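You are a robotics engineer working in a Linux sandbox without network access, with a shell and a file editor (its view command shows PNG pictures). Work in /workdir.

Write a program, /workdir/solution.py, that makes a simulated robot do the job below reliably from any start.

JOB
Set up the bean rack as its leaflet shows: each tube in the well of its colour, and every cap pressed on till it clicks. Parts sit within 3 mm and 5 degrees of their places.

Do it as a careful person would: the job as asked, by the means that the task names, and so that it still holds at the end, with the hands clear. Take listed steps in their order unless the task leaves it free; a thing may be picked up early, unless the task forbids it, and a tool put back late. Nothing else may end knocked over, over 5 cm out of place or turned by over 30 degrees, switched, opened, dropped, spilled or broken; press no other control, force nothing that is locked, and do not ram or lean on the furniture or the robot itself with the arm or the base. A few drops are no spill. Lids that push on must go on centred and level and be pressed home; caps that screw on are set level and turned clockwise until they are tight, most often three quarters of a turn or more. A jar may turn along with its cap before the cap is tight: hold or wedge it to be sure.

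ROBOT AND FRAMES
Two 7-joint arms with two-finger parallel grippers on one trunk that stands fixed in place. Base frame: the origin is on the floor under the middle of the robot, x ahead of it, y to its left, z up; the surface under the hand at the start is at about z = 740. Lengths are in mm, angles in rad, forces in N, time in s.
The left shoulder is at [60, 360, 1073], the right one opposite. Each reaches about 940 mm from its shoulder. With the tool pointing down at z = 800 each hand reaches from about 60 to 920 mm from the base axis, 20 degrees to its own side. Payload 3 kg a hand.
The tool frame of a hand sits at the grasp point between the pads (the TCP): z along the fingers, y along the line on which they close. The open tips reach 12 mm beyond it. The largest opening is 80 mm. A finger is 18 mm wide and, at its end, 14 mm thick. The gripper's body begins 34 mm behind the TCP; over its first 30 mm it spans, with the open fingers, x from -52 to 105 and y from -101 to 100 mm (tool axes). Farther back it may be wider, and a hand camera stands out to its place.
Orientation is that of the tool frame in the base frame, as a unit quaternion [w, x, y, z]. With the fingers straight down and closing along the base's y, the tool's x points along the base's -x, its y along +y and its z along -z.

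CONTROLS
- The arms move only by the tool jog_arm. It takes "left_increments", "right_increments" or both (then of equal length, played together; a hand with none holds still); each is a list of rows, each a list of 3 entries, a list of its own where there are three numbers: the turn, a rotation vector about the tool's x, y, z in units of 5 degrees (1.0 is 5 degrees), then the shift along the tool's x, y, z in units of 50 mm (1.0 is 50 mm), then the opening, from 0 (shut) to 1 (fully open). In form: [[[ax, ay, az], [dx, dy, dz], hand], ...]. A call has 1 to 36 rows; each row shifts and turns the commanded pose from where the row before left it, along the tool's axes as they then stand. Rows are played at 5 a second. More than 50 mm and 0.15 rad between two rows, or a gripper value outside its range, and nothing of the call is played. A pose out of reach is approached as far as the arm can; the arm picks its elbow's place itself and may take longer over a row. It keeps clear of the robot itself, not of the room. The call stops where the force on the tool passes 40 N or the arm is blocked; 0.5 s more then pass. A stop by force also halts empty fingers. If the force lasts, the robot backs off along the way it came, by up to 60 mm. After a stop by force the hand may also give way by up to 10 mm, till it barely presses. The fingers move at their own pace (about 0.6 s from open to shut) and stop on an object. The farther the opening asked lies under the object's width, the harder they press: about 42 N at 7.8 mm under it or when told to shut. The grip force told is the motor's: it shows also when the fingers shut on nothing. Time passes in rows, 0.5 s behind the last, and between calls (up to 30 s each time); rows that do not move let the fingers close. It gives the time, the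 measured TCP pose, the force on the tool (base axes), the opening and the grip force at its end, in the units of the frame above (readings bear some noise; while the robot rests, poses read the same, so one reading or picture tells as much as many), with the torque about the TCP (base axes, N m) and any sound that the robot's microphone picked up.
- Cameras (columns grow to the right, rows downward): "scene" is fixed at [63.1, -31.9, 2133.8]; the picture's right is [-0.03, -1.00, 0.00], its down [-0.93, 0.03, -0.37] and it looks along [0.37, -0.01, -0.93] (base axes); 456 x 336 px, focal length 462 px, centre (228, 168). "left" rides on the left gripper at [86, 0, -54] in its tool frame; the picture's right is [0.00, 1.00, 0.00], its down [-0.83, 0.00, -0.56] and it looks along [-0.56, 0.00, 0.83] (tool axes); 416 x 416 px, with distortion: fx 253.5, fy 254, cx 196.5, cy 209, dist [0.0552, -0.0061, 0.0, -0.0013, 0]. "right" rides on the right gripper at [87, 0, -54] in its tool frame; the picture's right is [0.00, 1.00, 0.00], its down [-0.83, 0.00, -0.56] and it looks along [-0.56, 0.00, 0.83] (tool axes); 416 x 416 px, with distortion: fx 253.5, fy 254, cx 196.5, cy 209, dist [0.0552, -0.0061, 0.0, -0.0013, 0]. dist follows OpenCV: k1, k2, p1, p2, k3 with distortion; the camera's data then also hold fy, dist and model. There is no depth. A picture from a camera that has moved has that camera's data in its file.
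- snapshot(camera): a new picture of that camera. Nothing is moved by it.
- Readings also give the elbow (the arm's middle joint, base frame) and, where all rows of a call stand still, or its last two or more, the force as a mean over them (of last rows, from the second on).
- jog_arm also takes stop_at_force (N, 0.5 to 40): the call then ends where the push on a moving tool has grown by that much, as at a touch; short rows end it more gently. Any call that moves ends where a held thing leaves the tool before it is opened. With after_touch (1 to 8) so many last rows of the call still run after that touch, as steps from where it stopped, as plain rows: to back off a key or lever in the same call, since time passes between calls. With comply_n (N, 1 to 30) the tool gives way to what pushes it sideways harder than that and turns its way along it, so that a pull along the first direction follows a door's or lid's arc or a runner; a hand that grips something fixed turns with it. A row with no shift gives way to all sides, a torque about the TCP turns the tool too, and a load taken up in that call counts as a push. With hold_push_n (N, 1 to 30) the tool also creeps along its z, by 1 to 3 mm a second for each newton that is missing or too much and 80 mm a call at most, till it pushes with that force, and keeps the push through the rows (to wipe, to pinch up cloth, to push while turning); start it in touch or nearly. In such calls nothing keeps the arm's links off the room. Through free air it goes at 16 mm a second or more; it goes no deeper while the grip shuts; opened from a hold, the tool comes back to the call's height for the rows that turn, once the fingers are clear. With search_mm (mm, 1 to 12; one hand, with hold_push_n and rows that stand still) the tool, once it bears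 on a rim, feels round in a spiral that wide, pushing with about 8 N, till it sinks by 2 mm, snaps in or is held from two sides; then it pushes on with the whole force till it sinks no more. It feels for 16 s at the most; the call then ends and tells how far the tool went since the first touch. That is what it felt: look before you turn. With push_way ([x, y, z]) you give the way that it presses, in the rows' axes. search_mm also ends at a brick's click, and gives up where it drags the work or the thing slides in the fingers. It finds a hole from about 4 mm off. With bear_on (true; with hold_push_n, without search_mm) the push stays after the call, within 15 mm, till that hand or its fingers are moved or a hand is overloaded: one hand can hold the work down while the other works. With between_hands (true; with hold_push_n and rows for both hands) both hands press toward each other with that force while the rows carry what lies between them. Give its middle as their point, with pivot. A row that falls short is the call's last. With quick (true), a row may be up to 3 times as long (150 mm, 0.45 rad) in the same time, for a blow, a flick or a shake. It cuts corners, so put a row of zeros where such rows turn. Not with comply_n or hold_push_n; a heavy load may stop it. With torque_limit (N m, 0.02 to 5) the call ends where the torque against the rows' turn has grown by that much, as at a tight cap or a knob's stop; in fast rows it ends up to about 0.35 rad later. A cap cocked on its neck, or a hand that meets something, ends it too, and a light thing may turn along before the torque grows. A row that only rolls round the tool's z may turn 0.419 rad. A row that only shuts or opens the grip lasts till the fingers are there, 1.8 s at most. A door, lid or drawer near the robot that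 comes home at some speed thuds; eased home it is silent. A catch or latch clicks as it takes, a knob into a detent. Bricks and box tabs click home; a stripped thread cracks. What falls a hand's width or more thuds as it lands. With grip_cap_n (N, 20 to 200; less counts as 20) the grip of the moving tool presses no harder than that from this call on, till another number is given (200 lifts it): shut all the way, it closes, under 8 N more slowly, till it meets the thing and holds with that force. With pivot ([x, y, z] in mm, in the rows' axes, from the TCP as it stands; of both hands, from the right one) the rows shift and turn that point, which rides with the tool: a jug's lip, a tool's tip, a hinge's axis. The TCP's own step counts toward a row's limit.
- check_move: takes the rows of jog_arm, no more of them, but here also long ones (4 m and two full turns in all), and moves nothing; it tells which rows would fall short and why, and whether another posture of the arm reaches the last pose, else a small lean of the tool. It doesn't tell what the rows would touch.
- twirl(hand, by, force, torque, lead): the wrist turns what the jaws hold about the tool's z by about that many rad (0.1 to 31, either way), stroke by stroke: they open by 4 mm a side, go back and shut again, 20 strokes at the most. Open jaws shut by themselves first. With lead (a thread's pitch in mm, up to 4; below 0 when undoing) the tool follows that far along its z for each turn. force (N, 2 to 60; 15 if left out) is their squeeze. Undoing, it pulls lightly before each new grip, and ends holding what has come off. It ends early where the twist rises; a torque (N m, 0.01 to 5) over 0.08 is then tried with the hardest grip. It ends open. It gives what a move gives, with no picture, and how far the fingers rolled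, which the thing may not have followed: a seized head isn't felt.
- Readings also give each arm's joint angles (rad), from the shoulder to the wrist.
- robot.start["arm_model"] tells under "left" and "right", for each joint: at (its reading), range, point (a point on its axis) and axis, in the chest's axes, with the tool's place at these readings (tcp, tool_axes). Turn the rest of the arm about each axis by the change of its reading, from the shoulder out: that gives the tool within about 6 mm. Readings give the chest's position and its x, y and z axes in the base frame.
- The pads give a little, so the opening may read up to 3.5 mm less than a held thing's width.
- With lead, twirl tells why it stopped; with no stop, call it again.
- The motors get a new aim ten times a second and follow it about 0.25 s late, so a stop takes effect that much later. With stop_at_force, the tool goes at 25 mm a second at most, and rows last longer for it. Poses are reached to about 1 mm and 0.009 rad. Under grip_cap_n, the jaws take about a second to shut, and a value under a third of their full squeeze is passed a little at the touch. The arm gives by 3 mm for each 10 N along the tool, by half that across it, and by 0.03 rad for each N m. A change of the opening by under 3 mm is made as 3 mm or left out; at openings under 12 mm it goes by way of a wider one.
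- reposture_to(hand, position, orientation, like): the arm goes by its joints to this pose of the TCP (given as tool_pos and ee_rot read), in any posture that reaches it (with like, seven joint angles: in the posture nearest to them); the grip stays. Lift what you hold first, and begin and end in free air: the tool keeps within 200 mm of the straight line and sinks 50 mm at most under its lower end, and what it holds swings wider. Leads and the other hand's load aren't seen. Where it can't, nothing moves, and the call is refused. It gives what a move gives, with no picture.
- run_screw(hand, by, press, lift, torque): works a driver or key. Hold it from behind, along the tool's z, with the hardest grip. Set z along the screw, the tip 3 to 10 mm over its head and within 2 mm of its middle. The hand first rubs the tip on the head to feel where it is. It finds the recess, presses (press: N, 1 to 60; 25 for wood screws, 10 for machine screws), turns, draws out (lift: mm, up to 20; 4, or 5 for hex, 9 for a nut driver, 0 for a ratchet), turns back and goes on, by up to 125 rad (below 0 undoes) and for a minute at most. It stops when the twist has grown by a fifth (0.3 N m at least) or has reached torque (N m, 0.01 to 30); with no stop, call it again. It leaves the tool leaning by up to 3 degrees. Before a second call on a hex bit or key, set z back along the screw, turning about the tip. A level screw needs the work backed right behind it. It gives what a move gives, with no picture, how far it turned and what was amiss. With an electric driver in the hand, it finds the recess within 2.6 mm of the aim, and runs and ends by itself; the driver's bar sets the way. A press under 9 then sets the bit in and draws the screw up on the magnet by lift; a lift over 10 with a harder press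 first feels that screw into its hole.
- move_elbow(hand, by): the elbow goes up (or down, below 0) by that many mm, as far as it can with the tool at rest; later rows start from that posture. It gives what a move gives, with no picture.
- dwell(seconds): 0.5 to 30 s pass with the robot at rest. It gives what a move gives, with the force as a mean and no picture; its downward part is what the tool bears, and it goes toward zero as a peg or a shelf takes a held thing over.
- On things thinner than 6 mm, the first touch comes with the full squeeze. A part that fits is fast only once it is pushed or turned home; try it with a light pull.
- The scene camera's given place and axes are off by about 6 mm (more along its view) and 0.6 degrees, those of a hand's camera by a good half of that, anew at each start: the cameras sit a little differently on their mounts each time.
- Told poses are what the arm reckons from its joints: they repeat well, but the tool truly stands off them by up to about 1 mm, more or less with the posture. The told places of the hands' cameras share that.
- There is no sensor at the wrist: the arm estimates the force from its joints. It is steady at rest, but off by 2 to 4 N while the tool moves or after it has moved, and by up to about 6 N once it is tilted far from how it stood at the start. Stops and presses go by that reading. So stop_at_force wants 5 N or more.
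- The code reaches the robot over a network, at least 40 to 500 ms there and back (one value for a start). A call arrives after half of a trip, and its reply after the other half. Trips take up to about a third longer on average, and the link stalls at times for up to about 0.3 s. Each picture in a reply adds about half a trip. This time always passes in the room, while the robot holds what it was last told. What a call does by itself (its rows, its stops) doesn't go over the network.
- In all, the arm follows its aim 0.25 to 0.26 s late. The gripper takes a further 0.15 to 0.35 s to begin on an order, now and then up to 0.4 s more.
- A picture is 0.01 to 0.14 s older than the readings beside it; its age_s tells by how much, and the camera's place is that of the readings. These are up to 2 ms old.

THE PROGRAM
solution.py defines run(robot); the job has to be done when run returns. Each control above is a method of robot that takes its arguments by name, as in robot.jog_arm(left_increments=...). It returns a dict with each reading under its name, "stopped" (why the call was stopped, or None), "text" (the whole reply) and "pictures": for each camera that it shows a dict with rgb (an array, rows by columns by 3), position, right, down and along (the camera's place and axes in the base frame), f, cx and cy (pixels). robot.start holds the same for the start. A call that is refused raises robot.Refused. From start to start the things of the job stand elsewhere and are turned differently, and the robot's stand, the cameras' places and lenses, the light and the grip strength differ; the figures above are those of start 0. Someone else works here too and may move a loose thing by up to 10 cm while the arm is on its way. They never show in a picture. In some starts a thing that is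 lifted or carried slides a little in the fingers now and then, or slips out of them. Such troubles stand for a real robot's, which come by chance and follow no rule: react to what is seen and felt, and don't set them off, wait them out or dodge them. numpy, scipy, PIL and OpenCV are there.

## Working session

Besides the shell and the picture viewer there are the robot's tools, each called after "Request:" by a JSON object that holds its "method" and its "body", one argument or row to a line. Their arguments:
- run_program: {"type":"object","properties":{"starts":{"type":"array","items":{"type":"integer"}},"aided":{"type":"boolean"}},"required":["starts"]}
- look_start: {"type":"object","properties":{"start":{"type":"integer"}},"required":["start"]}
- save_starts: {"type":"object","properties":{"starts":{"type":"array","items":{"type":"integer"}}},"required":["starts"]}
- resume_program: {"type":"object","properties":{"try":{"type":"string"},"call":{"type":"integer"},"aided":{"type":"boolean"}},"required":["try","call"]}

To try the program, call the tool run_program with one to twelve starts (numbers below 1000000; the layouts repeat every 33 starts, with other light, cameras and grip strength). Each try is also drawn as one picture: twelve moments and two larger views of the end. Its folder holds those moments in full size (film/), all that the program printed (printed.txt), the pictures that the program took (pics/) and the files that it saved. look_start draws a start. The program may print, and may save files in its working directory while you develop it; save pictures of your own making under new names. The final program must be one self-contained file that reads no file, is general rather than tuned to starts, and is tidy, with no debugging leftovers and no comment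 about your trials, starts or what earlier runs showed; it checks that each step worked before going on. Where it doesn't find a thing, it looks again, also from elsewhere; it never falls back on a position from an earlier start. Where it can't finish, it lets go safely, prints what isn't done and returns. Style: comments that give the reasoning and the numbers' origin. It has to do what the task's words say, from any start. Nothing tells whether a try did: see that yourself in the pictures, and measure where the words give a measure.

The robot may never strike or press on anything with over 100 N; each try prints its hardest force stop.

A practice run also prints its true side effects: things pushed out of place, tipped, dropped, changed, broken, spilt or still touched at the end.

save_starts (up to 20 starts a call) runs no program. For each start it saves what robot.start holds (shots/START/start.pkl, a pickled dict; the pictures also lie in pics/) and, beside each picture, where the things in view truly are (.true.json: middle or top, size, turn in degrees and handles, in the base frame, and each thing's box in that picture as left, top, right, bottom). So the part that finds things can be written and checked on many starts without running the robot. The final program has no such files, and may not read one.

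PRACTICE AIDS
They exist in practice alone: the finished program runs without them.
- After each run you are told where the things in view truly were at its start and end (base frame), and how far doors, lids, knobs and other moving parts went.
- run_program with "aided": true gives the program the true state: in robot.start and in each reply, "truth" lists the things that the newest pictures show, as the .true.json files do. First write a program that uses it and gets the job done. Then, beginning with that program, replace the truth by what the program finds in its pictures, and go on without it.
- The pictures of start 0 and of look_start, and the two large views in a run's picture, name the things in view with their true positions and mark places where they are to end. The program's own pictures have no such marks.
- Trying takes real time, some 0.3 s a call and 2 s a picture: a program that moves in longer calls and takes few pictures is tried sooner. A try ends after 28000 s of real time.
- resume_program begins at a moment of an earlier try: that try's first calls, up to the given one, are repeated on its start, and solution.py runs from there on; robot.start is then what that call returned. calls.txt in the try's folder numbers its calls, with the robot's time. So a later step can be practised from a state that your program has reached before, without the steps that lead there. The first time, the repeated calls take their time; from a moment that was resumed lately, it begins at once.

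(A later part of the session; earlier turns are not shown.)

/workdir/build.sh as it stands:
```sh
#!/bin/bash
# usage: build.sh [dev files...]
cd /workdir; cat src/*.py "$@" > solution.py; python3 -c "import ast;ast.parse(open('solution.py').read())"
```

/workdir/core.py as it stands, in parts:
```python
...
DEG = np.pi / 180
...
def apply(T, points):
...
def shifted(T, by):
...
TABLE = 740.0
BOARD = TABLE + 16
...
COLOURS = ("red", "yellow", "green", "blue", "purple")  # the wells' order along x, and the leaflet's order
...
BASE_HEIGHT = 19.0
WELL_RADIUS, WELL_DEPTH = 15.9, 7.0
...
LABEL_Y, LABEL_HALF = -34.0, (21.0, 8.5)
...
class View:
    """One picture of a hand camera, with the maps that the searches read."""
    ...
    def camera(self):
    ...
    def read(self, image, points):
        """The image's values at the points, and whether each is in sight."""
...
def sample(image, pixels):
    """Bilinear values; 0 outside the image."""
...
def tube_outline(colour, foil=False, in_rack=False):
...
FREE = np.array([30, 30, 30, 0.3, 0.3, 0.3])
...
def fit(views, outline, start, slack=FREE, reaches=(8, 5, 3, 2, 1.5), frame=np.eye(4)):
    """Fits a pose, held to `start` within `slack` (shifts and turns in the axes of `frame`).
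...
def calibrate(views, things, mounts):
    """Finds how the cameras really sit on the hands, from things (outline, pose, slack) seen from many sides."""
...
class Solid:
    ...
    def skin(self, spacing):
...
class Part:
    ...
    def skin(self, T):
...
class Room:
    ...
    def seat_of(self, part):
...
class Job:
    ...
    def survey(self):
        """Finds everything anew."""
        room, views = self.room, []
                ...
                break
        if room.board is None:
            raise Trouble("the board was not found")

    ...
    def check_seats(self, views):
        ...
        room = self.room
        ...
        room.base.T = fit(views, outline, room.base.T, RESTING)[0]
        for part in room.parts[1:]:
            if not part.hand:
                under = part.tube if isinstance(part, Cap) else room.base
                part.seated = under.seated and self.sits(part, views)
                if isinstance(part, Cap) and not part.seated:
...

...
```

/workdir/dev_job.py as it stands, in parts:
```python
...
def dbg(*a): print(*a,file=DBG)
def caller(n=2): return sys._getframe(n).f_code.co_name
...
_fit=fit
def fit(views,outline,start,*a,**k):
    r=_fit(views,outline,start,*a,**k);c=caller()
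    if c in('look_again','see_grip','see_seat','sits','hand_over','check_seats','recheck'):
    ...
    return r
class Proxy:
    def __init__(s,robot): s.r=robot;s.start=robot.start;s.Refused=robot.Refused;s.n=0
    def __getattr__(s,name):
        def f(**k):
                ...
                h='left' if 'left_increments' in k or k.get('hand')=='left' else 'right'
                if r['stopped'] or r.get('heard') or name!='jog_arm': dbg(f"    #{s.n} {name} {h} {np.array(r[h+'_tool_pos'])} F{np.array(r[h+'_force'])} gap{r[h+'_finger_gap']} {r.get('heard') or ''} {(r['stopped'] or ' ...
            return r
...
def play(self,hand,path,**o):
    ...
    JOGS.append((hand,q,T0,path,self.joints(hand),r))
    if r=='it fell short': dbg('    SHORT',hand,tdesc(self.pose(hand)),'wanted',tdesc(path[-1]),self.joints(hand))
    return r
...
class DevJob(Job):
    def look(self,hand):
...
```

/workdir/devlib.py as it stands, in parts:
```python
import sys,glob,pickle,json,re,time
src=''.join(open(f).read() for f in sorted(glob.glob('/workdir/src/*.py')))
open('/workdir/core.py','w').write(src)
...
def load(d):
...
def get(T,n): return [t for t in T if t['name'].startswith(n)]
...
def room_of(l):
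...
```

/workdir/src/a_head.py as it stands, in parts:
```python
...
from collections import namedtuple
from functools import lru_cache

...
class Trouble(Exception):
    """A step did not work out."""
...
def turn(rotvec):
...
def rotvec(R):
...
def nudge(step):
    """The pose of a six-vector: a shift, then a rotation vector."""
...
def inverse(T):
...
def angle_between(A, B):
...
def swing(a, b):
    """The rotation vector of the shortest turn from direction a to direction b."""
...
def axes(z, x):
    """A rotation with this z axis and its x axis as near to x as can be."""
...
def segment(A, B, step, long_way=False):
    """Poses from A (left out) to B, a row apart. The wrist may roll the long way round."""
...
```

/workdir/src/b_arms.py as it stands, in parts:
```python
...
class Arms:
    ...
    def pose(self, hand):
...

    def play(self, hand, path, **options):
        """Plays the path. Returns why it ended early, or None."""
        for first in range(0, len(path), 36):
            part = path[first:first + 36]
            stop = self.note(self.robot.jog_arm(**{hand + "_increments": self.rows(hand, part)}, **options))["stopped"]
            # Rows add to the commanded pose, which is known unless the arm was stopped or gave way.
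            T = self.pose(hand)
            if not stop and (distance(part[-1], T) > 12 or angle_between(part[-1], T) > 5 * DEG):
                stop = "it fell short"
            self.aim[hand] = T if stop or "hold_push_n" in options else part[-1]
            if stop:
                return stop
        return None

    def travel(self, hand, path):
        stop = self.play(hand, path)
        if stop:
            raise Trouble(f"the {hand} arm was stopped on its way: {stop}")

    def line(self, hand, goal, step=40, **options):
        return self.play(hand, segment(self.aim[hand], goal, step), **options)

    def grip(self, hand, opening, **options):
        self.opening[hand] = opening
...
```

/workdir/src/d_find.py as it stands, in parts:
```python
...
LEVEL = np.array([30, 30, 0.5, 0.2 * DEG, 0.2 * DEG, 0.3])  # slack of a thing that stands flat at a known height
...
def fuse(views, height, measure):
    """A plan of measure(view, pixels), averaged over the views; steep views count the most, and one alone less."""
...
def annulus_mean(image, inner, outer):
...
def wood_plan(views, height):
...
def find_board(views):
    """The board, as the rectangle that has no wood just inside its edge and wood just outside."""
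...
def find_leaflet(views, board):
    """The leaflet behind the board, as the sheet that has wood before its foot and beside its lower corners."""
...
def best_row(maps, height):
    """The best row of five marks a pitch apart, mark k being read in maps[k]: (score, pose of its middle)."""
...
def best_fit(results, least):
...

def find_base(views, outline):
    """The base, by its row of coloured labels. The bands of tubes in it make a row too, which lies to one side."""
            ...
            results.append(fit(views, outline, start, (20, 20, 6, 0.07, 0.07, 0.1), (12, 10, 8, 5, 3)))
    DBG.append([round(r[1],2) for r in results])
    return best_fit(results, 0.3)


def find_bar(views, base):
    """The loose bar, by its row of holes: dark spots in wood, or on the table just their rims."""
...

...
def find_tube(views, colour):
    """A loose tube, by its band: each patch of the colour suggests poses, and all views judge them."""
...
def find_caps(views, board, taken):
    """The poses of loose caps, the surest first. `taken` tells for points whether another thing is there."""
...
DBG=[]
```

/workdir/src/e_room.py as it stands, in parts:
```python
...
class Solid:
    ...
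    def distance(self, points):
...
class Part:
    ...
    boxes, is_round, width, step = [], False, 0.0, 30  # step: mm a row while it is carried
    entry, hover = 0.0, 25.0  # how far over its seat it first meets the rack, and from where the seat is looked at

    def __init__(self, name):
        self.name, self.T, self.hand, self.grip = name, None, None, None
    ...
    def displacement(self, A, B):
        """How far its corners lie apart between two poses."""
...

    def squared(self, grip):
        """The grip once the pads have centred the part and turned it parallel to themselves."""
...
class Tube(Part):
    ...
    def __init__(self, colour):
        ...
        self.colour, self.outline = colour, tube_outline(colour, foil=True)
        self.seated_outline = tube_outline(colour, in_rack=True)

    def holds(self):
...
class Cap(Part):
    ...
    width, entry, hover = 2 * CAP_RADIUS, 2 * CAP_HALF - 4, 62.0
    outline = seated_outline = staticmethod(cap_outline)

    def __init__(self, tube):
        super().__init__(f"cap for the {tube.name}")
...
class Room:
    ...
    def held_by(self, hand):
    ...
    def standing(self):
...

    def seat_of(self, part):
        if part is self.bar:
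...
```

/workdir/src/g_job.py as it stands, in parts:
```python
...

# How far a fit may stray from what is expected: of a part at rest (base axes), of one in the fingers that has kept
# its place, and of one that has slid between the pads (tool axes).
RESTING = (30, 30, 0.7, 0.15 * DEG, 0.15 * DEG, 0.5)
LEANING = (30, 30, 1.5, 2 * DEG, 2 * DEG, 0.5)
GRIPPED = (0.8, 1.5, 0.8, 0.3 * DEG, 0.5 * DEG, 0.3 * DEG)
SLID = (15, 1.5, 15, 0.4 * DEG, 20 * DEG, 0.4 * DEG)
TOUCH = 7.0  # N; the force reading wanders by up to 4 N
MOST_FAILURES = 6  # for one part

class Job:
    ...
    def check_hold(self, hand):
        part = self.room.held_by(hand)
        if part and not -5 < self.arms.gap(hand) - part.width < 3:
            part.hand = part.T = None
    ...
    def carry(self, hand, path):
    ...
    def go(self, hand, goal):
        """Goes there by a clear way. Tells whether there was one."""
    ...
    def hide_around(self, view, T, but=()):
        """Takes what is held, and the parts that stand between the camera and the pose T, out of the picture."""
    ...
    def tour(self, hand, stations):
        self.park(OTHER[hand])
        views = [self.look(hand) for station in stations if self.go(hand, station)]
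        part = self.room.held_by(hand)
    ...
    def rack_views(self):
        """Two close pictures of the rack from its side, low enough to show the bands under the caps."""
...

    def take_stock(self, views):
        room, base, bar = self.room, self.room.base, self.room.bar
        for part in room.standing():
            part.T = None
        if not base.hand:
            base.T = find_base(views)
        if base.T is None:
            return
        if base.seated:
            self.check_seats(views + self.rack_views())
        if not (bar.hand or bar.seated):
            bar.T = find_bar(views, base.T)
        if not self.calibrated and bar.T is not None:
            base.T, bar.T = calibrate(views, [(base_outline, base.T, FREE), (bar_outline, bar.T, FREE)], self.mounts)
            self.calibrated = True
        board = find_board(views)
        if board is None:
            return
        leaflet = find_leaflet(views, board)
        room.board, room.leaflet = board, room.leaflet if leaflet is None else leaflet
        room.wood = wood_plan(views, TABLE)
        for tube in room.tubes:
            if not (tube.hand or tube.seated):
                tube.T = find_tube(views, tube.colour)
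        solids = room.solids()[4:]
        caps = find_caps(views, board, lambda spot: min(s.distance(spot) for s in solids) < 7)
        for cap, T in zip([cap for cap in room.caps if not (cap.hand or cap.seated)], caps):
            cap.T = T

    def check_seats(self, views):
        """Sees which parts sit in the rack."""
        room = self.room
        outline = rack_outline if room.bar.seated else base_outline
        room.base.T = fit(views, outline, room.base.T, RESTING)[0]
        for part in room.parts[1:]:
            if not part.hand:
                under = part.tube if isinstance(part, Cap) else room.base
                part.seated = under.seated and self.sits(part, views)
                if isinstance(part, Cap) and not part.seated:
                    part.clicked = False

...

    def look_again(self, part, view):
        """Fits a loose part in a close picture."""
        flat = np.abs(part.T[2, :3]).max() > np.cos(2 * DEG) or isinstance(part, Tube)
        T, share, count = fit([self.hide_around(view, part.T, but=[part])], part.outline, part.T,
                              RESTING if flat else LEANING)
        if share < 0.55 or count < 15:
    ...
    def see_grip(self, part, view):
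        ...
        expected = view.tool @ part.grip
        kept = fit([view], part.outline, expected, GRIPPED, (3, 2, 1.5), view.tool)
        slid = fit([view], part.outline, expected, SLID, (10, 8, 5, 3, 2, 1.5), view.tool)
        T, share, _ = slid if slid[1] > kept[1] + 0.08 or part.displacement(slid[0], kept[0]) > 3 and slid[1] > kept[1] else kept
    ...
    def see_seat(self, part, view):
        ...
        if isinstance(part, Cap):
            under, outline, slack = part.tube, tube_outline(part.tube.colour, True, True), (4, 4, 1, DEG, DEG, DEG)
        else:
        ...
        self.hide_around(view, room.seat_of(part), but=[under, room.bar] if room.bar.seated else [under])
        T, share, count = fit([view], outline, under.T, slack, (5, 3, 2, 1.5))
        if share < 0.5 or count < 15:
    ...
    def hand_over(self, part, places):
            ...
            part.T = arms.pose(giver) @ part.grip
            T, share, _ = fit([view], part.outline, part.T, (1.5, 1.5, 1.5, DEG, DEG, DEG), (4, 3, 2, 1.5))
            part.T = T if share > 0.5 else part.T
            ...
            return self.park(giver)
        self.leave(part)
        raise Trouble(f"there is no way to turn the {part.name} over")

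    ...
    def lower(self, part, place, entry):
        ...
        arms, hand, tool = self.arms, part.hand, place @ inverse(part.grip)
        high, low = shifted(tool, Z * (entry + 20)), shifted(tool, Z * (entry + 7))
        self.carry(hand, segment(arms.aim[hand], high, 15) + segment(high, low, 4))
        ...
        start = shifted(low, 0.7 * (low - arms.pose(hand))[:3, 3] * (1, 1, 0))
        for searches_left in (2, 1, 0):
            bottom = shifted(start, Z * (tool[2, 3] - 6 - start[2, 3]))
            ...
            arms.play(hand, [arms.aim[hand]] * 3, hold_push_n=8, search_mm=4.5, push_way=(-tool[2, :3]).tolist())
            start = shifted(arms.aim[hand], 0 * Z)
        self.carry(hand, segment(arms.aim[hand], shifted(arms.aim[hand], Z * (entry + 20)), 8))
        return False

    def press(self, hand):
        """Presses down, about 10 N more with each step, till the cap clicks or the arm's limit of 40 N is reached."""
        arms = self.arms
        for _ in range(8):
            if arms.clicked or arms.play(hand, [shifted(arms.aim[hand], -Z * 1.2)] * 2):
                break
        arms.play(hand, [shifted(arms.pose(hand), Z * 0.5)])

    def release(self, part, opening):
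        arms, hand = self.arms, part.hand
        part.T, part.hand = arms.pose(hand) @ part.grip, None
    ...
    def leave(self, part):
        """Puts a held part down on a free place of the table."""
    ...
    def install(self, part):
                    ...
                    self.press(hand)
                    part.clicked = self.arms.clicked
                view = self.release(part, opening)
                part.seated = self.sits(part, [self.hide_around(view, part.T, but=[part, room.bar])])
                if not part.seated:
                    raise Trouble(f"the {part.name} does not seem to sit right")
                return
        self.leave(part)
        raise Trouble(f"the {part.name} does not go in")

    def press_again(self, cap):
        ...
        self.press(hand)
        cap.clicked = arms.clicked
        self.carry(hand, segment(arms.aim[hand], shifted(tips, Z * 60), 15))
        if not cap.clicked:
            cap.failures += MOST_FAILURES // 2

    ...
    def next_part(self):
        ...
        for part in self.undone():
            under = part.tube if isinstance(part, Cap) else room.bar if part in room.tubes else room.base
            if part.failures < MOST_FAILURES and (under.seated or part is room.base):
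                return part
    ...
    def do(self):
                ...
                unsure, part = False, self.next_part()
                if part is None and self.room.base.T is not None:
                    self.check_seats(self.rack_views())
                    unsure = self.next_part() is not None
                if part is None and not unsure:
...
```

```bash
cd /workdir && python3 - <<'E'
import re
s=open('src/d_find.py').read()
s=s.replace("    DBG.append([round(r[1],2) for r in results])\n","").replace("DBG=[]\n","").replace("DBG=[]","")
open('src/d_find.py','w').write(s)
E
cat > t9.py <<'E'
from devlib import *
def mk(l):
    p=dict(l['picture']);p['rgb']=cv2.imdecode(p['rgb'],1);return View(p,l['hand'],l['tool'],l['gap'],l['mounts'])
def hide(room,view,T,but):
    eye=view.camera[:3,3]
    for part in room.parts:
        if part.T is not None and part not in but and part is not room.base and not part.hand and np.linalg.norm(part.T[:3,3]-eye)<np.linalg.norm(T[:3,3]-eye)-10: view.hide(part.skin(part.T))
    return view
for d in sorted(glob.glob('runs/016_*')):
    L=load(d)['log']
    for k,l in enumerate(L):
        if l['tag']!='release': continue
        room=room_of(l)
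        p=min([p for p in room.parts if p.T is not None and p is not room.base],key=lambda p:np.linalg.norm(apply(p.T,Z*(40 if isinstance(p,Tube) else 0))-l['tool'][:3,3]+Z*70))
        if not p.is_round or k<17: continue
        seat=room.seat_of(p);v=hide(room,mk(l),seat,[p,room.bar])
        o=tube_outline(p.colour,True,True) if isinstance(p,Tube) else cap_outline
        s=f"{d[-6:]} {k} {p.name[:12]}"
        for st in (seat,shifted(seat,-7*Z)):
            T,sh,n=fit([v],o,st,(0.7,0.7,10,0.5*DEG,0.5*DEG,0.1*DEG));s+=f" | d{(T-seat)[:3,3]} tilt{np.degrees(np.arccos(T[2,2])):.1f} sh{sh:.2f} n{n}"
        print(s)
E
OMP_NUM_THREADS=1 python3 t9.py
```

```text
start0 23 red tube | d[-0.6  0.6 -0.2] tilt0.9 sh0.87 n63 | d[-0.6  0.6 -0.3] tilt0.9 sh0.86 n63
start0 26 yellow tube | d[-0.2  0.6 -0.5] tilt1.0 sh0.78 n63 | d[-0.2  0.6 -0.6] tilt1.0 sh0.78 n63
start0 31 green tube | d[-0.4 -0.   0.7] tilt0.3 sh0.83 n64 | d[-0.4 -0.   0.7] tilt0.3 sh0.83 n64
start1 23 red tube | d[-0.   0.3 -1.1] tilt0.7 sh0.73 n64 | d[-0.   0.3 -1.1] tilt0.7 sh0.75 n64
start1 26 yellow tube | d[-0.1  0.4 -0.6] tilt0.7 sh0.79 n63 | d[-0.1  0.4 -0.6] tilt0.8 sh0.79 n63
start1 30 green tube | d[0.4 0.5 0.2] tilt1.0 sh0.79 n63 | d[0.4 0.5 0.2] tilt1.0 sh0.79 n63
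start1 52 blue tube | d[-0.8 -0.1 -1. ] tilt0.6 sh0.76 n63 | d[-0.8 -0.1 -1.1] tilt0.6 sh0.76 n63
start1 57 purple tube | d[ 0.1 -0.2 -1.8] tilt0.3 sh0.75 n64 | d[ 0.1 -0.2 -1.8] tilt0.4 sh0.75 n64
start1 87 yellow tube | d[-0.  -0.1 -1.6] tilt0.8 sh0.73 n63 | d[-0.  -0.1 -1.6] tilt0.9 sh0.73 n63
start1 224 yellow tube | d[ 0.5 -0.  -0.1] tilt0.7 sh0.78 n63 | d[ 0.5 -0.  -0.1] tilt0.7 sh0.78 n63
start1 332 yellow tube | d[-1.1 -0.1 -0.1] tilt1.2 sh0.57 n63 | d[-1.1 -0.1 -0.1] tilt1.2 sh0.57 n63
start1 415 yellow tube | d[0.7 0.2 0.9] tilt1.4 sh0.63 n62 | d[0.7 0.2 0.8] tilt1.4 sh0.63 n62
start1 444 yellow tube | d[0.7 0.5 0.4] tilt0.5 sh0.53 n62 | d[0.7 0.6 0.6] tilt0.4 sh0.52 n62
start1 593 yellow tube | d[-0.1 -0.4 -1.4] tilt0.5 sh0.79 n63 | d[-0.1 -0.4 -1.5] tilt0.5 sh0.79 n63
start1 649 cap for the  | d[-0.4  0.6 -0.8] tilt1.2 sh0.84 n58 | d[-0.4  0.6 -0.8] tilt1.2 sh0.84 n58
start1 652 cap for the  | d[-0.4  1.2 -1.3] tilt1.2 sh0.74 n58 | d[-0.4  1.3 -1.4] tilt1.1 sh0.74 n58
start1 655 cap for the  | d[-0.1  1.  -0.2] tilt0.9 sh0.72 n57 | d[-0.1  1.  -0.2] tilt0.8 sh0.70 n57
start4 23 red tube | d[-0.3  0.1 -0.7] tilt0.6 sh0.80 n64 | d[-0.3  0.1 -0.7] tilt0.6 sh0.80 n64
start4 29 yellow tube | d[-0.6  0.6 -0.2] tilt0.6 sh0.73 n63 | d[-0.6  0.6 -0.2] tilt0.7 sh0.71 n63
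start4 32 green tube | d[-0.1 -0.2 -1.2] tilt1.0 sh0.78 n63 | d[-0.1 -0.2 -1.3] tilt1.0 sh0.78 n63
start4 75 blue tube | d[-0.4  0.6  4.6] tilt0.3 sh0.25 n63 | d[-0.4  0.2 -1.7] tilt0.6 sh0.66 n64
start4 292 yellow tube | d[-0.4  0.5 -1.3] tilt0.8 sh0.79 n63 | d[-0.4  0.5 -1.4] tilt0.8 sh0.79 n63
start4 321 yellow tube | d[-0.4  0.6 -0.5] tilt0.6 sh0.76 n63 | d[-0.4  0.6 -0.5] tilt0.6 sh0.76 n63
```

```bash
cd /workdir && python3 - <<'E'
def sub(f,a,b):
    s=open(f).read();assert s.count(a)==1,(f,a,s.count(a));open(f,'w').write(s.replace(a,b))
def between(f,a,b,new):
    s=open(f).read();i=s.index(a);j=s.index(b,i);open(f,'w').write(s[:i]+new+s[j:])
f='src/b_arms.py'
between(f,"            # Rows add to the commanded pose, which","    def line(",'''            # Rows add to the commanded pose, which is known unless the arm was stopped or gave way.
            self.aim[hand] = self.pose(hand) if stop or "hold_push_n" in options else part[-1]
            if stop:
                return stop
        return None

    def travel(self, hand, path):
        """Plays a path through free air, and lets the next one make up for what the arm is off at its end."""
        stop, T = self.play(hand, path), self.pose(hand)
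        miss = inverse(self.aim[hand]) @ T
        miss = np.r_[miss[:3, 3], rotvec(miss[:3, :3])]
        # Up to 3 mm is friction, which changes with the next move; making up for all of it would overshoot.
        slight = np.linalg.norm(miss[:3]) < 3 and np.linalg.norm(miss[3:]) < 1.5 * DEG
        self.aim[hand] = self.aim[hand] @ nudge(miss / 2) if slight else T
        if stop or distance(path[-1], T) > 15 or angle_between(path[-1], T) > 5 * DEG:
            raise Trouble(f"the {hand} arm did not get there: {stop or 'it fell short'}")

''')
sub(f,"**options)\n\n\n    def reposture","**options)\n\n    def reposture")
f='src/d_find.py'
between(f,"def find_base(","def find_bar(",'''def find_base(views, outline, last_seen):
    """The base, by its row of coloured labels. The bands of tubes in it make a row too, which lies to one side."""
    slack, reaches = (20, 20, 6, 0.07, 0.07, 0.1), (12, 10, 8, 5, 3)
    rows, results = [], [] if last_seen is None else [fit(views, outline, last_seen, LEVEL, reaches[2:])]
    for support in (BOARD, TABLE):
        height = support + BASE_HEIGHT - WELL_DEPTH
        maps = [annulus_mean(fuse(views, height, lambda v, pixels: sample(v.paint[c], pixels)), 0, 9) for c in COLOURS]
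        rows.append(best_row(maps, height))
    for aside, (score, row) in itertools.product((0, 14, -14, 28, -28, 42, -42, 56, -56, 70, -70), rows):
        if score > 0.3 and (aside == 0 or best_fit(results, 0.5) is None):
            results.append(fit(views, outline, row @ pose((0, aside - LABEL_Y, WELL_DEPTH)), slack, reaches))
    return best_fit(results, 0.3)


''')
f='src/e_room.py'
sub(f,'''    def squared(self, grip):''','''    def fit(self, views, start, *how, outline=None):
        T, share, count = fit(views, outline or self.outline, start, *how)
        if self.is_round:  # a turn about its own axis does not show, so it must not drift
            T = pose(T[:3, 3], turn(swing(start[:3, 2], T[:3, 2])) @ start[:3, :3])
        return T, share, count

    def squared(self, grip):''')
sub(f,"        self.seated_outline = tube_outline(colour, in_rack=True)\n","        self.seated_outline = tube_outline(colour, foil=True, in_rack=True)\n")
f='src/g_job.py'
sub(f,'''GRIPPED = (''','''SEATED = (0.8, 0.8, 10, 0.7 * DEG, 0.7 * DEG, 0.5 * DEG)
ASKEW = (6, 6, 10, 15 * DEG, 15 * DEG, 5 * DEG)
GRIPPED = (''')
sub(f,'''# How far a fit may stray from what is expected: of a part at rest (base axes), of one in the fingers that has kept
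# its place, and of one that has slid between the pads (tool axes).''','''# How far a fit may stray from what is expected, as three shifts and three turns: for a loose part and for one on the
# rack in base axes, and for one in the fingers in tool axes.''')
between(f,"        views = [self.look(hand) for station","        part = self.room.held_by(hand)\n        for view",'''        views = []
        for station in stations:
            with suppress(Trouble):  # a picture less does no harm
                if self.go(hand, station):
                    views.append(self.look(hand))
''')
between(f,"    def take_stock(","    def look_again(",'''    def take_stock(self, views):
        room, base, bar = self.room, self.room.base, self.room.bar
        last_seen = base.T
        for part in room.standing():
            part.T = part.T if part.seated else None
        if not base.hand:
            base.T = find_base(views, rack_outline if bar.seated else base_outline, last_seen if base.seated else None)
        if base.T is None:
            base.seated = bar.seated
            return
        if base.seated and not bar.seated and distance(base.T, last_seen) > 20:
            base.seated = False
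        if base.seated:
            self.check_seats()
        if not (bar.hand or bar.seated) and bar.T is None:
            bar.T = find_bar(views, base.T)
        if not self.calibrated and bar.T is not None:
            base.T, bar.T = calibrate(views, [(base_outline, base.T, FREE), (bar_outline, bar.T, FREE)], self.mounts)
            self.calibrated = True
        board = find_board(views)
        if board is None:
            return
        leaflet = find_leaflet(views, board)
        room.board, room.leaflet = board, room.leaflet if leaflet is None else leaflet
        room.wood = wood_plan(views, TABLE)
        for tube in room.tubes:
            if tube.T is None:
                tube.T = find_tube(views, tube.colour)
        solids = room.solids()[4:]
        caps = find_caps(views, board, lambda spot: min(s.distance(spot) for s in solids) < 7)
        for cap, T in zip([cap for cap in room.caps if cap.T is None], caps):
            cap.T = T

    def check_seats(self):
        """Sees which parts are in the rack. A seated bar and a cap that has clicked cannot come off by themselves."""
        room, views = self.room, self.rack_views()
        for part in [p for p in room.parts[1:] if not p.hand and room.under(p).seated]:
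            seat = room.seat_of(part)
            if part.seated and part in room.tubes:
                # Without its band no edge of that colour is found at all.
                _, share, count = part.fit(views, seat, SEATED, outline=tube_outline(part.colour, in_rack=True))
                part.seated = share > 0.15 or count < 15
                part.T = seat if part.seated else None
            elif part.seated and (part is room.bar or part.clicked):
                part.T = seat
            else:
                self.see_on_rack(part, views)

    def see_on_rack(self, part, views):
        """Sees whether the part is at its seat, and whether it is down there or stuck higher or askew."""
        seat, outline = self.room.seat_of(part), part.seated_outline
        results = [part.fit(views, shifted(seat, Z * rise), SEATED, outline=outline) for rise in (-4, 0, 5, 10)]
        T = best_fit([result for result in results if result[2] > 15], part.least_share)
        if T is None and part not in self.room.tubes:
            T = best_fit([part.fit(views, shifted(seat, Z * rise), ASKEW) for rise in (4, 12)], 0.75)
        part.seated = T is not None and part.displacement(shifted(T, Z * max(0, seat[2, 3] - T[2, 3])), seat) < 4
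        if T is not None and T[2, 3] > seat[2, 3] - 5:
            part.T = T
        else:
            part.T, part.seated = None, False

''')
sub(f,'''        T, share, count = fit([self.hide_around(view, part.T, but=[part])], part.outline, part.T,
                              RESTING if flat else LEANING)''','''        T, share, count = part.fit([self.hide_around(view, part.T, but=[part])], part.T, RESTING if flat else LEANING)''')
sub(f,"kept = fit([view], part.outline, expected,","kept = part.fit([view], expected,")
sub(f,"slid = fit([view], part.outline, expected,","slid = part.fit([view], expected,")
sub(f,"under, outline, slack = part.tube, tube_outline(part.tube.colour, True, True), (4,","under, outline, slack = part.tube, part.tube.seated_outline, (4,")
sub(f,"T, share, count = fit([view], outline, under.T, slack, (5, 3, 2, 1.5))","T, share, count = under.fit([view], under.T, slack, (5, 3, 2, 1.5), outline=outline)")
sub(f,"T, share, _ = fit([view], part.outline, part.T, (1.5,","T, share, _ = part.fit([view], part.T, (1.5,")
between(f,"        high, low = shifted(tool","        for searches_left",'''        start = shifted(tool, Z * (entry + 7))
        self.carry(hand, segment(arms.aim[hand], shifted(start, Z * 13), 15))
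        self.carry(hand, segment(arms.aim[hand], start, 4))
''')
sub(f,"            start = shifted(arms.aim[hand], 0 * Z)\n","            start = arms.aim[hand]\n")
between(f,"    def press(self","    def release(",'''    def press(self, hand):
        """Presses down harder and harder till the cap clicks. Only the last step passes the arm's stop at 40 N."""
        arms = self.arms
        for force in (12, 19, 26, 32, 37, 50):
            deeper = np.clip((force - arms.force(hand)[2]) / STIFFNESS, 0.5, 4)
            if arms.clicked or arms.play(hand, [shifted(arms.aim[hand], -Z * deeper)] * 2):
                break
        arms.play(hand, [shifted(arms.pose(hand), Z * 0.5)])

''')
sub(f,"MOST_FAILURES = 6","STIFFNESS = 3.6  # N/mm of the arm along the tool\nMOST_FAILURES = 6")
between(f,"                    part.clicked = self.arms.clicked\n","        self.leave(part)\n        raise Trouble(f\"the {part.name} does not go in",'''                view = self.release(part, opening)
                self.see_on_rack(part, [self.hide_around(view, part.T, but=[part, room.bar, room.under(part)])])
                if isinstance(part, Cap) and self.arms.clicked:  # that tells more than a picture can
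                    part.T, part.seated, part.clicked = room.seat_of(part), True, True
                if not part.seated:
                    raise Trouble(f"the {part.name} does not seem to sit right")
                return
''')
sub(f,'''        cap.clicked = arms.clicked
        self.carry(hand, segment(arms.aim[hand], shifted(tips, Z * 60), 15))
''','''        self.carry(hand, segment(arms.aim[hand], shifted(tips, Z * 60), 15))
        cap.clicked = arms.clicked
''')
sub(f,'''            under = part.tube if isinstance(part, Cap) else room.bar if part in room.tubes else room.base
            if part.failures < MOST_FAILURES and (under.seated or part is room.base):''','''            if part.failures < MOST_FAILURES and (part is room.base or room.under(part).seated):''')
sub(f,"                    self.check_seats(self.rack_views())\n","                    self.check_seats()\n")
sub(f,"if part is None and self.room.base.T is not None:","if part is None and self.room.base.seated and self.room.base.T is not None:")
f='src/e_room.py'
sub(f,'''    def seat_of(self, part):''','''    def under(self, part):
        """What has to be in place before this part."""
        return part.tube if part in self.caps else self.bar if part in self.tubes else self.base

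    def seat_of(self, part):''')
sub(f,'''    entry, hover = 0.0, 25.0  # how far over its seat it first meets the rack, and from where the seat is looked at
''','''    entry, hover = 0.0, 25.0  # how far over its seat it first meets the rack, and from where the seat is looked at
    least_share = 0.45  # so much of its outline shows at least when it is in the rack
''')
sub(f,"    outline = seated_outline = staticmethod(cap_outline)\n","    outline = seated_outline = staticmethod(cap_outline)\n    least_share = 0.6  # a bare tube's end matches up to half of it\n")
sub('src/a_head.py',"from functools","from contextlib import suppress\nfrom functools")
f='dev_job.py'
sub(f,"r=_fit(views,outline,start,*a,**k);c=caller()","r=_fit(views,outline,start,*a,**k);c=caller();c=caller(3) if c=='fit' else c;c=caller(4) if c=='<listcomp>' and caller(4)=='see_on_rack' else c")
sub(f,"'sits',","'see_on_rack',")
sub(f,"            s.n+=1\n","            s.n+=1\n            if s.n>CAP: raise RuntimeError('call cap')\n")
sub(f,"class Proxy:","CAP=480\nclass Proxy:")
sub(f,"if r['stopped'] or r.get('heard') or name!='jog_arm':","if r['stopped'] or r.get('heard') or name!='jog_arm' or caller(4)=='press':")
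sub(f,"    if r=='it fell short': dbg(","    if not r and not o and distance(self.pose(hand),path[-1])>3 and caller()!='press': dbg(")
E
python3 -V; ./build.sh dev_job.py; cat > t9.py <<'E'
from devlib import *
def mk(l):
    p=dict(l['picture']);p['rgb']=cv2.imdecode(p['rgb'],1);return View(p,l['hand'],l['tool'],l['gap'],l['mounts'])
L=load('runs/016_start1')['log']
J=Job.__new__(Job)
for k in (45,72,101,656,1036):
    l=L[k];room=room_of(L[k+2]) if k<600 else room_of(l);J.room=room;V=[mk(L[k]),mk(L[k+1])]
    tb=[t for t in L[k]['truth']+L[k+1]['truth'] if t['centre'][0]<350 and 'tube' in t['name']]
    if room.base.T is None: continue
    print(k,L[k]['tool'][:3,3],sorted({(t['name'][:8],round(t['centre'][1])) for t in tb},key=lambda x:x[1]))
    o=''
    for p in room.parts[1:]:
        if p in room.caps: p.tube.T=room.seat_of(p.tube)
        seat=room.seat_of(p)
        a=max((p.fit(V,shifted(seat,Z*r),SEATED,outline=p.seated_outline) for r in (-4,0,5,10)),key=lambda r:r[1])
        b=p.fit(V,seat,SEATED,outline=tube_outline(p.colour,in_rack=True)) if p in room.tubes else max((p.fit(V,shifted(seat,Z*r),ASKEW) for r in (4,12)),key=lambda r:r[1])
        J.see_on_rack(p,V)
        o+=f" {p.name[:3]}:{a[1]:.2f}/{(a[0]-seat)[2,3]:.0f}/{b[1]:.2f}{'*' if p.seated else '' if p.T is None else '?'}"
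    print(o)
E
OMP_NUM_THREADS=1 python3 t9.py
```

```text
Python 3.13.15
45 [271.4 -63.4 935.8] [('red bean', -99), ('yellow b', -49), ('green be', 1)]
 gui:0.59/-1/0.60* red:0.85/-3/0.73* yel:0.85/-2/0.73* gre:0.79/-1/0.65* blu:0.18/2/0.05 pur:0.14/-1/0.06 cap:0.41/-2/0.54 cap:0.51/-2/0.52 cap:0.39/0/0.43 cap:0.24/0/0.27 cap:0.23/-5/0.31
72 [273.8 -63.5 939. ] [('red bean', -99), ('yellow b', -49), ('green be', 0), ('blue bea', 51), ('purple b', 99)]
 gui:0.48/-0/0.47* red:0.85/-2/0.77* yel:0.85/-1/0.70* gre:0.78/-1/0.64* blu:0.75/-1/0.58* pur:0.85/-1/0.77* cap:0.46/-4/0.50 cap:0.47/-10/0.50 cap:0.41/1/0.46 cap:0.46/-1/0.36 cap:0.41/-8/0.43
101 [ 638.8 -161.7 1021.7] [('red bean', -99), ('yellow b', -49), ('green be', 0), ('blue bea', 51), ('purple b', 100)]
 gui:0.47/-0/0.50* red:0.82/-2/0.73* yel:0.78/-2/0.61* gre:0.77/-1/0.64* blu:0.72/-1/0.58* pur:0.88/0/0.82* cap:0.37/-9/0.85 cap:0.39/-9/0.80 cap:0.39/1/0.85 cap:0.52/1/0.61 cap:0.58/-6/0.57
656 [270.7 -63.9 934. ] [('red bean', -99), ('tube cap', -99), ('yellow b', -49), ('tube cap', -49), ('green be', 0), ('blue bea', 50), ('purple b', 101), ('tube cap', 101)]
 gui:0.43/-1/0.39 red:0.28/6/0.60 yel:0.16/6/0.56 gre:0.79/-2/0.68* blu:0.78/-1/0.62* pur:0.40/3/0.68 cap:0.91/-2/0.93* cap:0.97/-3/0.97* cap:0.42/0/0.47 cap:0.36/-10/0.41 cap:0.96/-1/0.93*
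1036 [267.7 -63.5 936.5] [('red bean', -99), ('tube cap', -99), ('yellow b', -49), ('tube cap', -49), ('green be', 0), ('blue bea', 50), ('purple b', 101), ('tube cap', 101)]
 gui:0.45/-1/0.39* red:0.27/5/0.54 yel:0.19/6/0.59 gre:0.80/-2/0.65* blu:0.75/-2/0.59* pur:0.50/3/0.65* cap:0.93/-3/0.91* cap:0.93/-4/0.90* cap:0.39/0/0.46 cap:0.38/0/0.46 cap:0.94/-1/0.86*
```

```bash
cd /workdir && cat > ed.py <<'E'
def sub(f,a,b):
    f='/workdir/'+f;s=open(f).read();assert s.count(a)==1,(f,a,s.count(a));open(f,'w').write(s.replace(a,b))
def between(f,a,b,new):
    f='/workdir/'+f;s=open(f).read();assert s.count(a)==1,(f,a,s.count(a));i=s.index(a);j=s.index(b,i) if b else len(s);open(f,'w').write(s[:i]+new+s[j:])
A,B,C,D,E,F,G=['src/'+n+'.py' for n in 'a_head b_arms c_vision d_find e_room f_plan g_job'.split()]
E
python3 - <<'E'
from ed import *
sub(G,'''        for part in [p for p in room.parts[1:] if not p.hand and room.under(p).seated]:
            seat''','''        for part in room.parts[1:]:
            if part.hand or not room.under(part).seated:
                continue
            seat''')
sub(G,"T[2, 3] > seat[2, 3] - 5:","T[2, 3] > seat[2, 3] - 6.5:  # lower down, a bare tube's end passes for a cap")
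sub(G,'''        if room.board is None:
            raise Trouble("the board was not found")''','''        if room.board is None or room.base.T is None:
            raise Trouble("the board or the base was not found")''')
E
./build.sh dev_job.py; (OMP_NUM_THREADS=1 nohup python3 sim.py all > data/sim_out.txt 2>&1 &)
```

```text
(no output)
```

Request:
{"method": "run_program", "body": {
  "starts": [66,67,68,69,70,71,72,73,74,75,76,77],
  "aided": true
}}

```text
start 66: the program crashed; ended at 1264 s after 480 calls; force stops 0; side effects: none; picture: runs/017_start66/film.png
truly, at the start (base frame, mm): bean rack base middle [699.0, 17.0, 788.0], turned -91.0 degrees; oak guide bar middle [565.0, 18.0, 770.0], turned -91.0 degrees; red bean tube middle [550.0, 281.0, 804.0], turned -173.0 degrees; yellow bean tube middle [646.0, 302.0, 803.0], turned 22.0 degrees; green bean tube middle [442.0, 197.0, 755.0], turned -77.0 degrees; blue bean tube middle [720.0, 301.0, 803.0], turned -91.0 degrees; purple bean tube middle [827.0, 181.0, 755.0], turned -90.0 degrees; tube cap middle [818.0, 76.0, 749.0], turned 168.0 degrees; tube cap middle [682.0, -238.0, 765.0], turned 89.0 degrees; tube cap middle [492.0, -90.0, 757.0], turned -121.0 degrees; tube cap middle [675.0, -169.0, 765.0], turned 81.0 degrees; tube cap middle [511.0, -277.0, 757.0], turned 74.0 degrees; rack parts board middle [640.0, 18.0, 752.0], turned -91.0 degrees; bean rack leaflet middle [916.0, -322.0, 873.0], turned -90.0 degrees; red napkin middle [603.0, -479.0, 748.0], its own corners [[572.0, -352.0, 741.0], [641.0, -534.0, 754.0], [619.0, -432.0, 755.0], [730.0, -485.0, 749.0]], 36% lying open
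truly, at the end (base frame, mm): 
Looking again, as the base has left the fingers
Looking again, as there is no place to leave the cap for the red tube
Looking again, as the cap for the red tube has left the fingers
Looking again, as the cap for the yellow tube has left the fingers
Looking again, as the cap for the blue tube is out of reach
Looking again, as the cap for the blue tube is out of reach
Traceback (most recent call last):
  File "solution.py", line 1815, in run
    job.do();job.finish()
    ~~~~~~^^
  File "solution.py", line 1712, in do
    self.survey()
    ~~~~~~~~~~~^^
  File "solution.py", line 1804, in g
    try: r=f(self,*a,**k)
           ~^^^^^^^^^^^^^
  File "solution.py", line 1366, in survey
    views += self.tour(hand, [tool_pose((x, s * y, z), s * yaw * DEG, tilt * DEG)
             ~~~~~~~~~^^^^^^^^^^^^^^^^^^^^^^^^^^^^^^^^^^^^^^^^^^^^^^^^^^^^^^^^^^^
  File "solution.py", line 1346, in tour
    views.append(self.look(hand))
                 ~~~~~~~~~^^^^^^
  File "solution.py", line 1793, in look
    reply=self.arms.note(self.robot.snapshot(camera=hand));p=dict(reply['pictures'][hand])
                         ~~~~~~~~~~~~~~~~~~~^^^^^^^^^^^^^
  File "solution.py", line 1777, in f
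    if s.n>CAP: raise RuntimeError('call cap')
                ^^^^^^^^^^^^^^^^^^^^^^^^^^^^^^
RuntimeError: call cap

start 67: the program crashed; ended at 1084 s after 480 calls; force stops 0; side effects: br cap2 is still touched; picture: runs/017_start67/film.png
truly, at the start (base frame, mm): bean rack base middle [699.0, 9.0, 788.0], turned 115.0 degrees; oak guide bar middle [565.0, 0.0, 770.0], turned -90.0 degrees; red bean tube middle [479.0, 132.0, 788.0], turned -117.0 degrees; yellow bean tube middle [750.0, 194.0, 803.0], turned 38.0 degrees; green bean tube middle [522.0, 219.0, 804.0], turned 42.0 degrees; blue bean tube middle [755.0, 279.0, 803.0], turned 107.0 degrees; purple bean tube middle [441.0, -36.0, 755.0], turned -56.0 degrees; tube cap middle [698.0, -184.0, 765.0], turned -46.0 degrees; tube cap middle [685.0, -255.0, 765.0], turned 90.0 degrees; tube cap middle [497.0, -197.0, 758.0], turned -82.0 degrees; tube cap middle [603.0, -277.0, 765.0], turned -104.0 degrees; tube cap middle [543.0, -263.0, 765.0], turned -172.0 degrees; rack parts board middle [640.0, 0.0, 752.0], turned -90.0 degrees; red napkin middle [603.0, -479.0, 748.0], its own corners [[572.0, -352.0, 741.0], [641.0, -534.0, 754.0], [619.0, -432.0, 755.0], [730.0, -485.0, 749.0]], 36% lying open; bean rack leaflet middle [914.0, -242.0, 873.0], turned -90.0 degrees
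truly, at the end (base frame, mm): bean rack base middle [325.0, 0.0, 772.0], turned 89.0 degrees; oak guide bar middle [319.0, 0.0, 797.0], turned -91.0 degrees; red bean tube middle [318.0, -100.0, 800.0], turned -133.0 degrees; yellow bean tube middle [318.0, -49.0, 800.0], turned 8.0 degrees; green bean tube middle [319.0, 0.0, 800.0], turned 10.0 degrees; blue bean tube middle [319.0, 50.0, 800.0], turned 47.0 degrees; purple bean tube middle [321.0, 100.0, 800.0], turned 93.0 degrees; tube cap middle [698.0, -184.0, 765.0], turned -46.0 degrees; tube cap middle [685.0, -255.0, 765.0], turned 90.0 degrees; tube cap middle [399.0, -430.0, 1074.0], turned -69.0 degrees; tube cap middle [603.0, -277.0, 765.0], turned -104.0 degrees; tube cap middle [543.0, -263.0, 765.0], turned -172.0 degrees; rack parts board middle [640.0, 0.0, 752.0], turned -90.0 degrees; red napkin middle [603.0, -479.0, 748.0], its own corners [[572.0, -352.0, 741.0], [641.0, -534.0, 754.0], [619.0, -432.0, 755.0], [730.0, -485.0, 749.0]], 36% lying open; almond cookie box middle [335.0, -670.0, 759.0], turned -3.0 degrees; sugar cube box middle [458.0, -720.0, 755.0], turned -87.0 degrees
ap for the red tube
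Looking again, as there is no place to leave the cap for the red tube
Looking again, as there is no place to leave the cap for the red tube
Looking again, as there is no place to leave the cap for the red tube
Looking again, as there is no place to leave the cap for the red tube
Looking again, as there is no place to leave the cap for the red tube
Looking again, as there is no place to leave the cap for the red tube
Traceback (most recent call last):
  File "solution.py", line 1815, in run
    job.do();job.finish()
    ~~~~~~^^
  File "solution.py", line 1712, in do
    self.survey()
    ~~~~~~~~~~~^^
  File "solution.py", line 1804, in g
    try: r=f(self,*a,**k)
           ~^^^^^^^^^^^^^
  File "solution.py", line 1366, in survey
    views += self.tour(hand, [tool_pose((x, s * y, z), s * yaw * DEG, tilt * DEG)
             ~~~~~~~~~^^^^^^^^^^^^^^^^^^^^^^^^^^^^^^^^^^^^^^^^^^^^^^^^^^^^^^^^^^^
  File "solution.py", line 1341, in tour
    self.park(OTHER[hand])
    ~~~~~~~~~^^^^^^^^^^^^^
  File "solution.py", line 1316, in park
    if distance(arms.aim[hand], PARK[hand]) > 5 and not self.go(hand, PARK[hand]):
                                                        ~~~~~~~^^^^^^^^^^^^^^^^^^
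  File "solution.py", line 1310, in go
    self.carry(hand, route)
    ~~~~~~~~~~^^^^^^^^^^^^^
  File "solution.py", line 1299, in carry
    self.arms.travel(hand, path)
    ~~~~~~~~~~~~~~~~^^^^^^^^^^^^
  File "solution.py", line 268, in travel
    stop, T = self.play(hand, path), self.pose(hand)
              ~~~~~~~~~^^^^^^^^^^^^
  File "solution.py", line 1786, in play
    q=self.joints(hand);T0=self.aim[hand];r=_play(self,hand,path,**o)
                                            ~~~~~^^^^^^^^^^^^^^^^^^^^
  File "solution.py", line 259, in play
    stop = self.note(self.robot.jog_arm(**{hand + "_increments": self.rows(hand, part)}, **options))["stopped"]
                     ~~~~~~~~~~~~~~~~~~^^^^^^^^^^^^^^^^^^^^^^^^^^^^^^^^^^^^^^^^^^^^^^^^^^^^^^^^^^^^
  File "solution.py", line 1777, in f
    if s.n>CAP: raise RuntimeError('call cap')
                ^^^^^^^^^^^^^^^^^^^^^^^^^^^^^^
RuntimeError: call cap

start 68: the program ran to its end; ended at 750 s after 340 calls; force stops 0; side effects: none; picture: runs/017_start68/film.png
truly, at the start (base frame, mm): bean rack base middle [752.0, 4.0, 787.0], turned 177.0 degrees; oak guide bar middle [565.0, 0.0, 770.0], turned -90.0 degrees; red bean tube middle [465.0, 199.0, 788.0], turned -147.0 degrees; yellow bean tube middle [827.0, 82.0, 755.0], turned -98.0 degrees; green bean tube middle [489.0, 257.0, 788.0], turned 125.0 degrees; blue bean tube middle [751.0, 250.0, 803.0], turned -151.0 degrees; purple bean tube middle [698.0, 122.0, 803.0], turned 18.0 degrees; tube cap middle [664.0, -279.0, 765.0], turned 111.0 degrees; tube cap middle [532.0, -266.0, 765.0], turned 78.0 degrees; tube cap middle [497.0, -23.0, 758.0], turned 82.0 degrees; tube cap middle [586.0, -186.0, 765.0], turned 77.0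 degrees; tube cap middle [660.0, -81.0, 765.0], turned -105.0 degrees; bean rack leaflet middle [892.0, -293.0, 873.0], turned -89.0 degrees; rack parts board middle [640.0, 0.0, 752.0], turned -90.0 degrees; red napkin middle [603.0, -479.0, 748.0], its own corners [[572.0, -352.0, 741.0], [641.0, -534.0, 754.0], [619.0, -432.0, 755.0], [730.0, -485.0, 749.0]], 36% lying open
truly, at the end (base frame, mm): bean rack base middle [330.0, 0.0, 772.0], turned -90.0 degrees; oak guide bar middle [336.0, 0.0, 797.0], turned -90.0 degrees; purple bean tube middle [337.0, -101.0, 800.0], turned -28.0 degrees; tube cap middle [335.0, 100.0, 842.0], turned 172.0 degrees; tube cap middle [336.0, 49.0, 842.0], turned 113.0 degrees; tube cap middle [336.0, 0.0, 842.0], turned 160.0 degrees; tube cap middle [335.0, -51.0, 842.0], turned 105.0 degrees; tube cap middle [337.0, -101.0, 842.0], turned -90.0 degrees; red napkin middle [603.0, -480.0, 748.0], its own corners [[579.0, -356.0, 741.0], [641.0, -534.0, 754.0], [619.0, -432.0, 756.0], [731.0, -484.0, 749.0]], 36% lying open; almond cookie box middle [335.0, -670.0, 759.0], turned -3.0 degrees; sugar cube box middle [458.0, -720.0, 755.0], turned -87.0 degrees
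Looking again, as the base could not be set down
Looking again, as the cap for the red tube was not found
The rack is set up, and all five caps have clicked.

start 69: the program ran to its end; ended at 817 s after 388 calls; force stops 0; side effects: none; picture: runs/017_start69/film.png
truly, at the start (base frame, mm): bean rack base middle [778.0, 148.0, 788.0], turned -81.0 degrees; oak guide bar middle [615.0, 100.0, 770.0], turned -90.0 degrees; red bean tube middle [661.0, 294.0, 804.0], turned 90.0 degrees; yellow bean tube middle [672.0, 102.0, 804.0], turned -35.0 degrees; green bean tube middle [523.0, 237.0, 788.0], turned -150.0 degrees; blue bean tube middle [800.0, 358.0, 803.0], turned -147.0 degrees; purple bean tube middle [699.0, 453.0, 755.0], turned 180.0 degrees; tube cap middle [743.0, -146.0, 765.0], turned 97.0 degrees; tube cap middle [582.0, -155.0, 765.0], turned -28.0 degrees; tube cap middle [496.0, 17.0, 749.0], turned 92.0 degrees; tube cap middle [660.0, -115.0, 765.0], turned -61.0 degrees; tube cap middle [593.0, -82.0, 765.0], turned 110.0 degrees; rack parts board middle [690.0, 100.0, 752.0], turned -90.0 degrees
truly, at the end (base frame, mm): bean rack base middle [392.0, -1.0, 772.0], turned 91.0 degrees; oak guide bar middle [387.0, -2.0, 797.0], turned -89.0 degrees; red bean tube middle [388.0, -102.0, 800.0], turned 47.0 degrees; yellow bean tube middle [388.0, -52.0, 799.0], turned 102.0 degrees; green bean tube middle [387.0, -2.0, 800.0], turned -179.0 degrees; blue bean tube middle [387.0, 49.0, 800.0], turned 152.0 degrees; purple bean tube middle [385.0, 99.0, 800.0], turned 74.0 degrees; tube cap middle [388.0, -102.0, 842.0], turned 110.0 degrees; tube cap middle [387.0, 49.0, 842.0], turned 13.0 degrees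; tube cap middle [385.0, 99.0, 842.0], turned 95.0 degrees; tube cap middle [388.0, -52.0, 842.0], turned -31.0 degrees; tube cap middle [387.0, -2.0, 842.0], turned 126.0 degrees; almond cookie box middle [385.0, -570.0, 759.0], turned -3.0 degrees; sugar cube box middle [508.0, -620.0, 755.0], turned -87.0 degrees; ground coffee pack middle [385.0, -665.0, 760.0], turned 2.0 degrees; shipping label middle [625.0, -625.0, 815.0], turned -90.0 degrees
Looking again, as the yellow tube has left the fingers
Looking again, as the yellow tube has left the fingers
Looking again, as the blue tube has left the fingers
The rack is set up, and all five caps have clicked.

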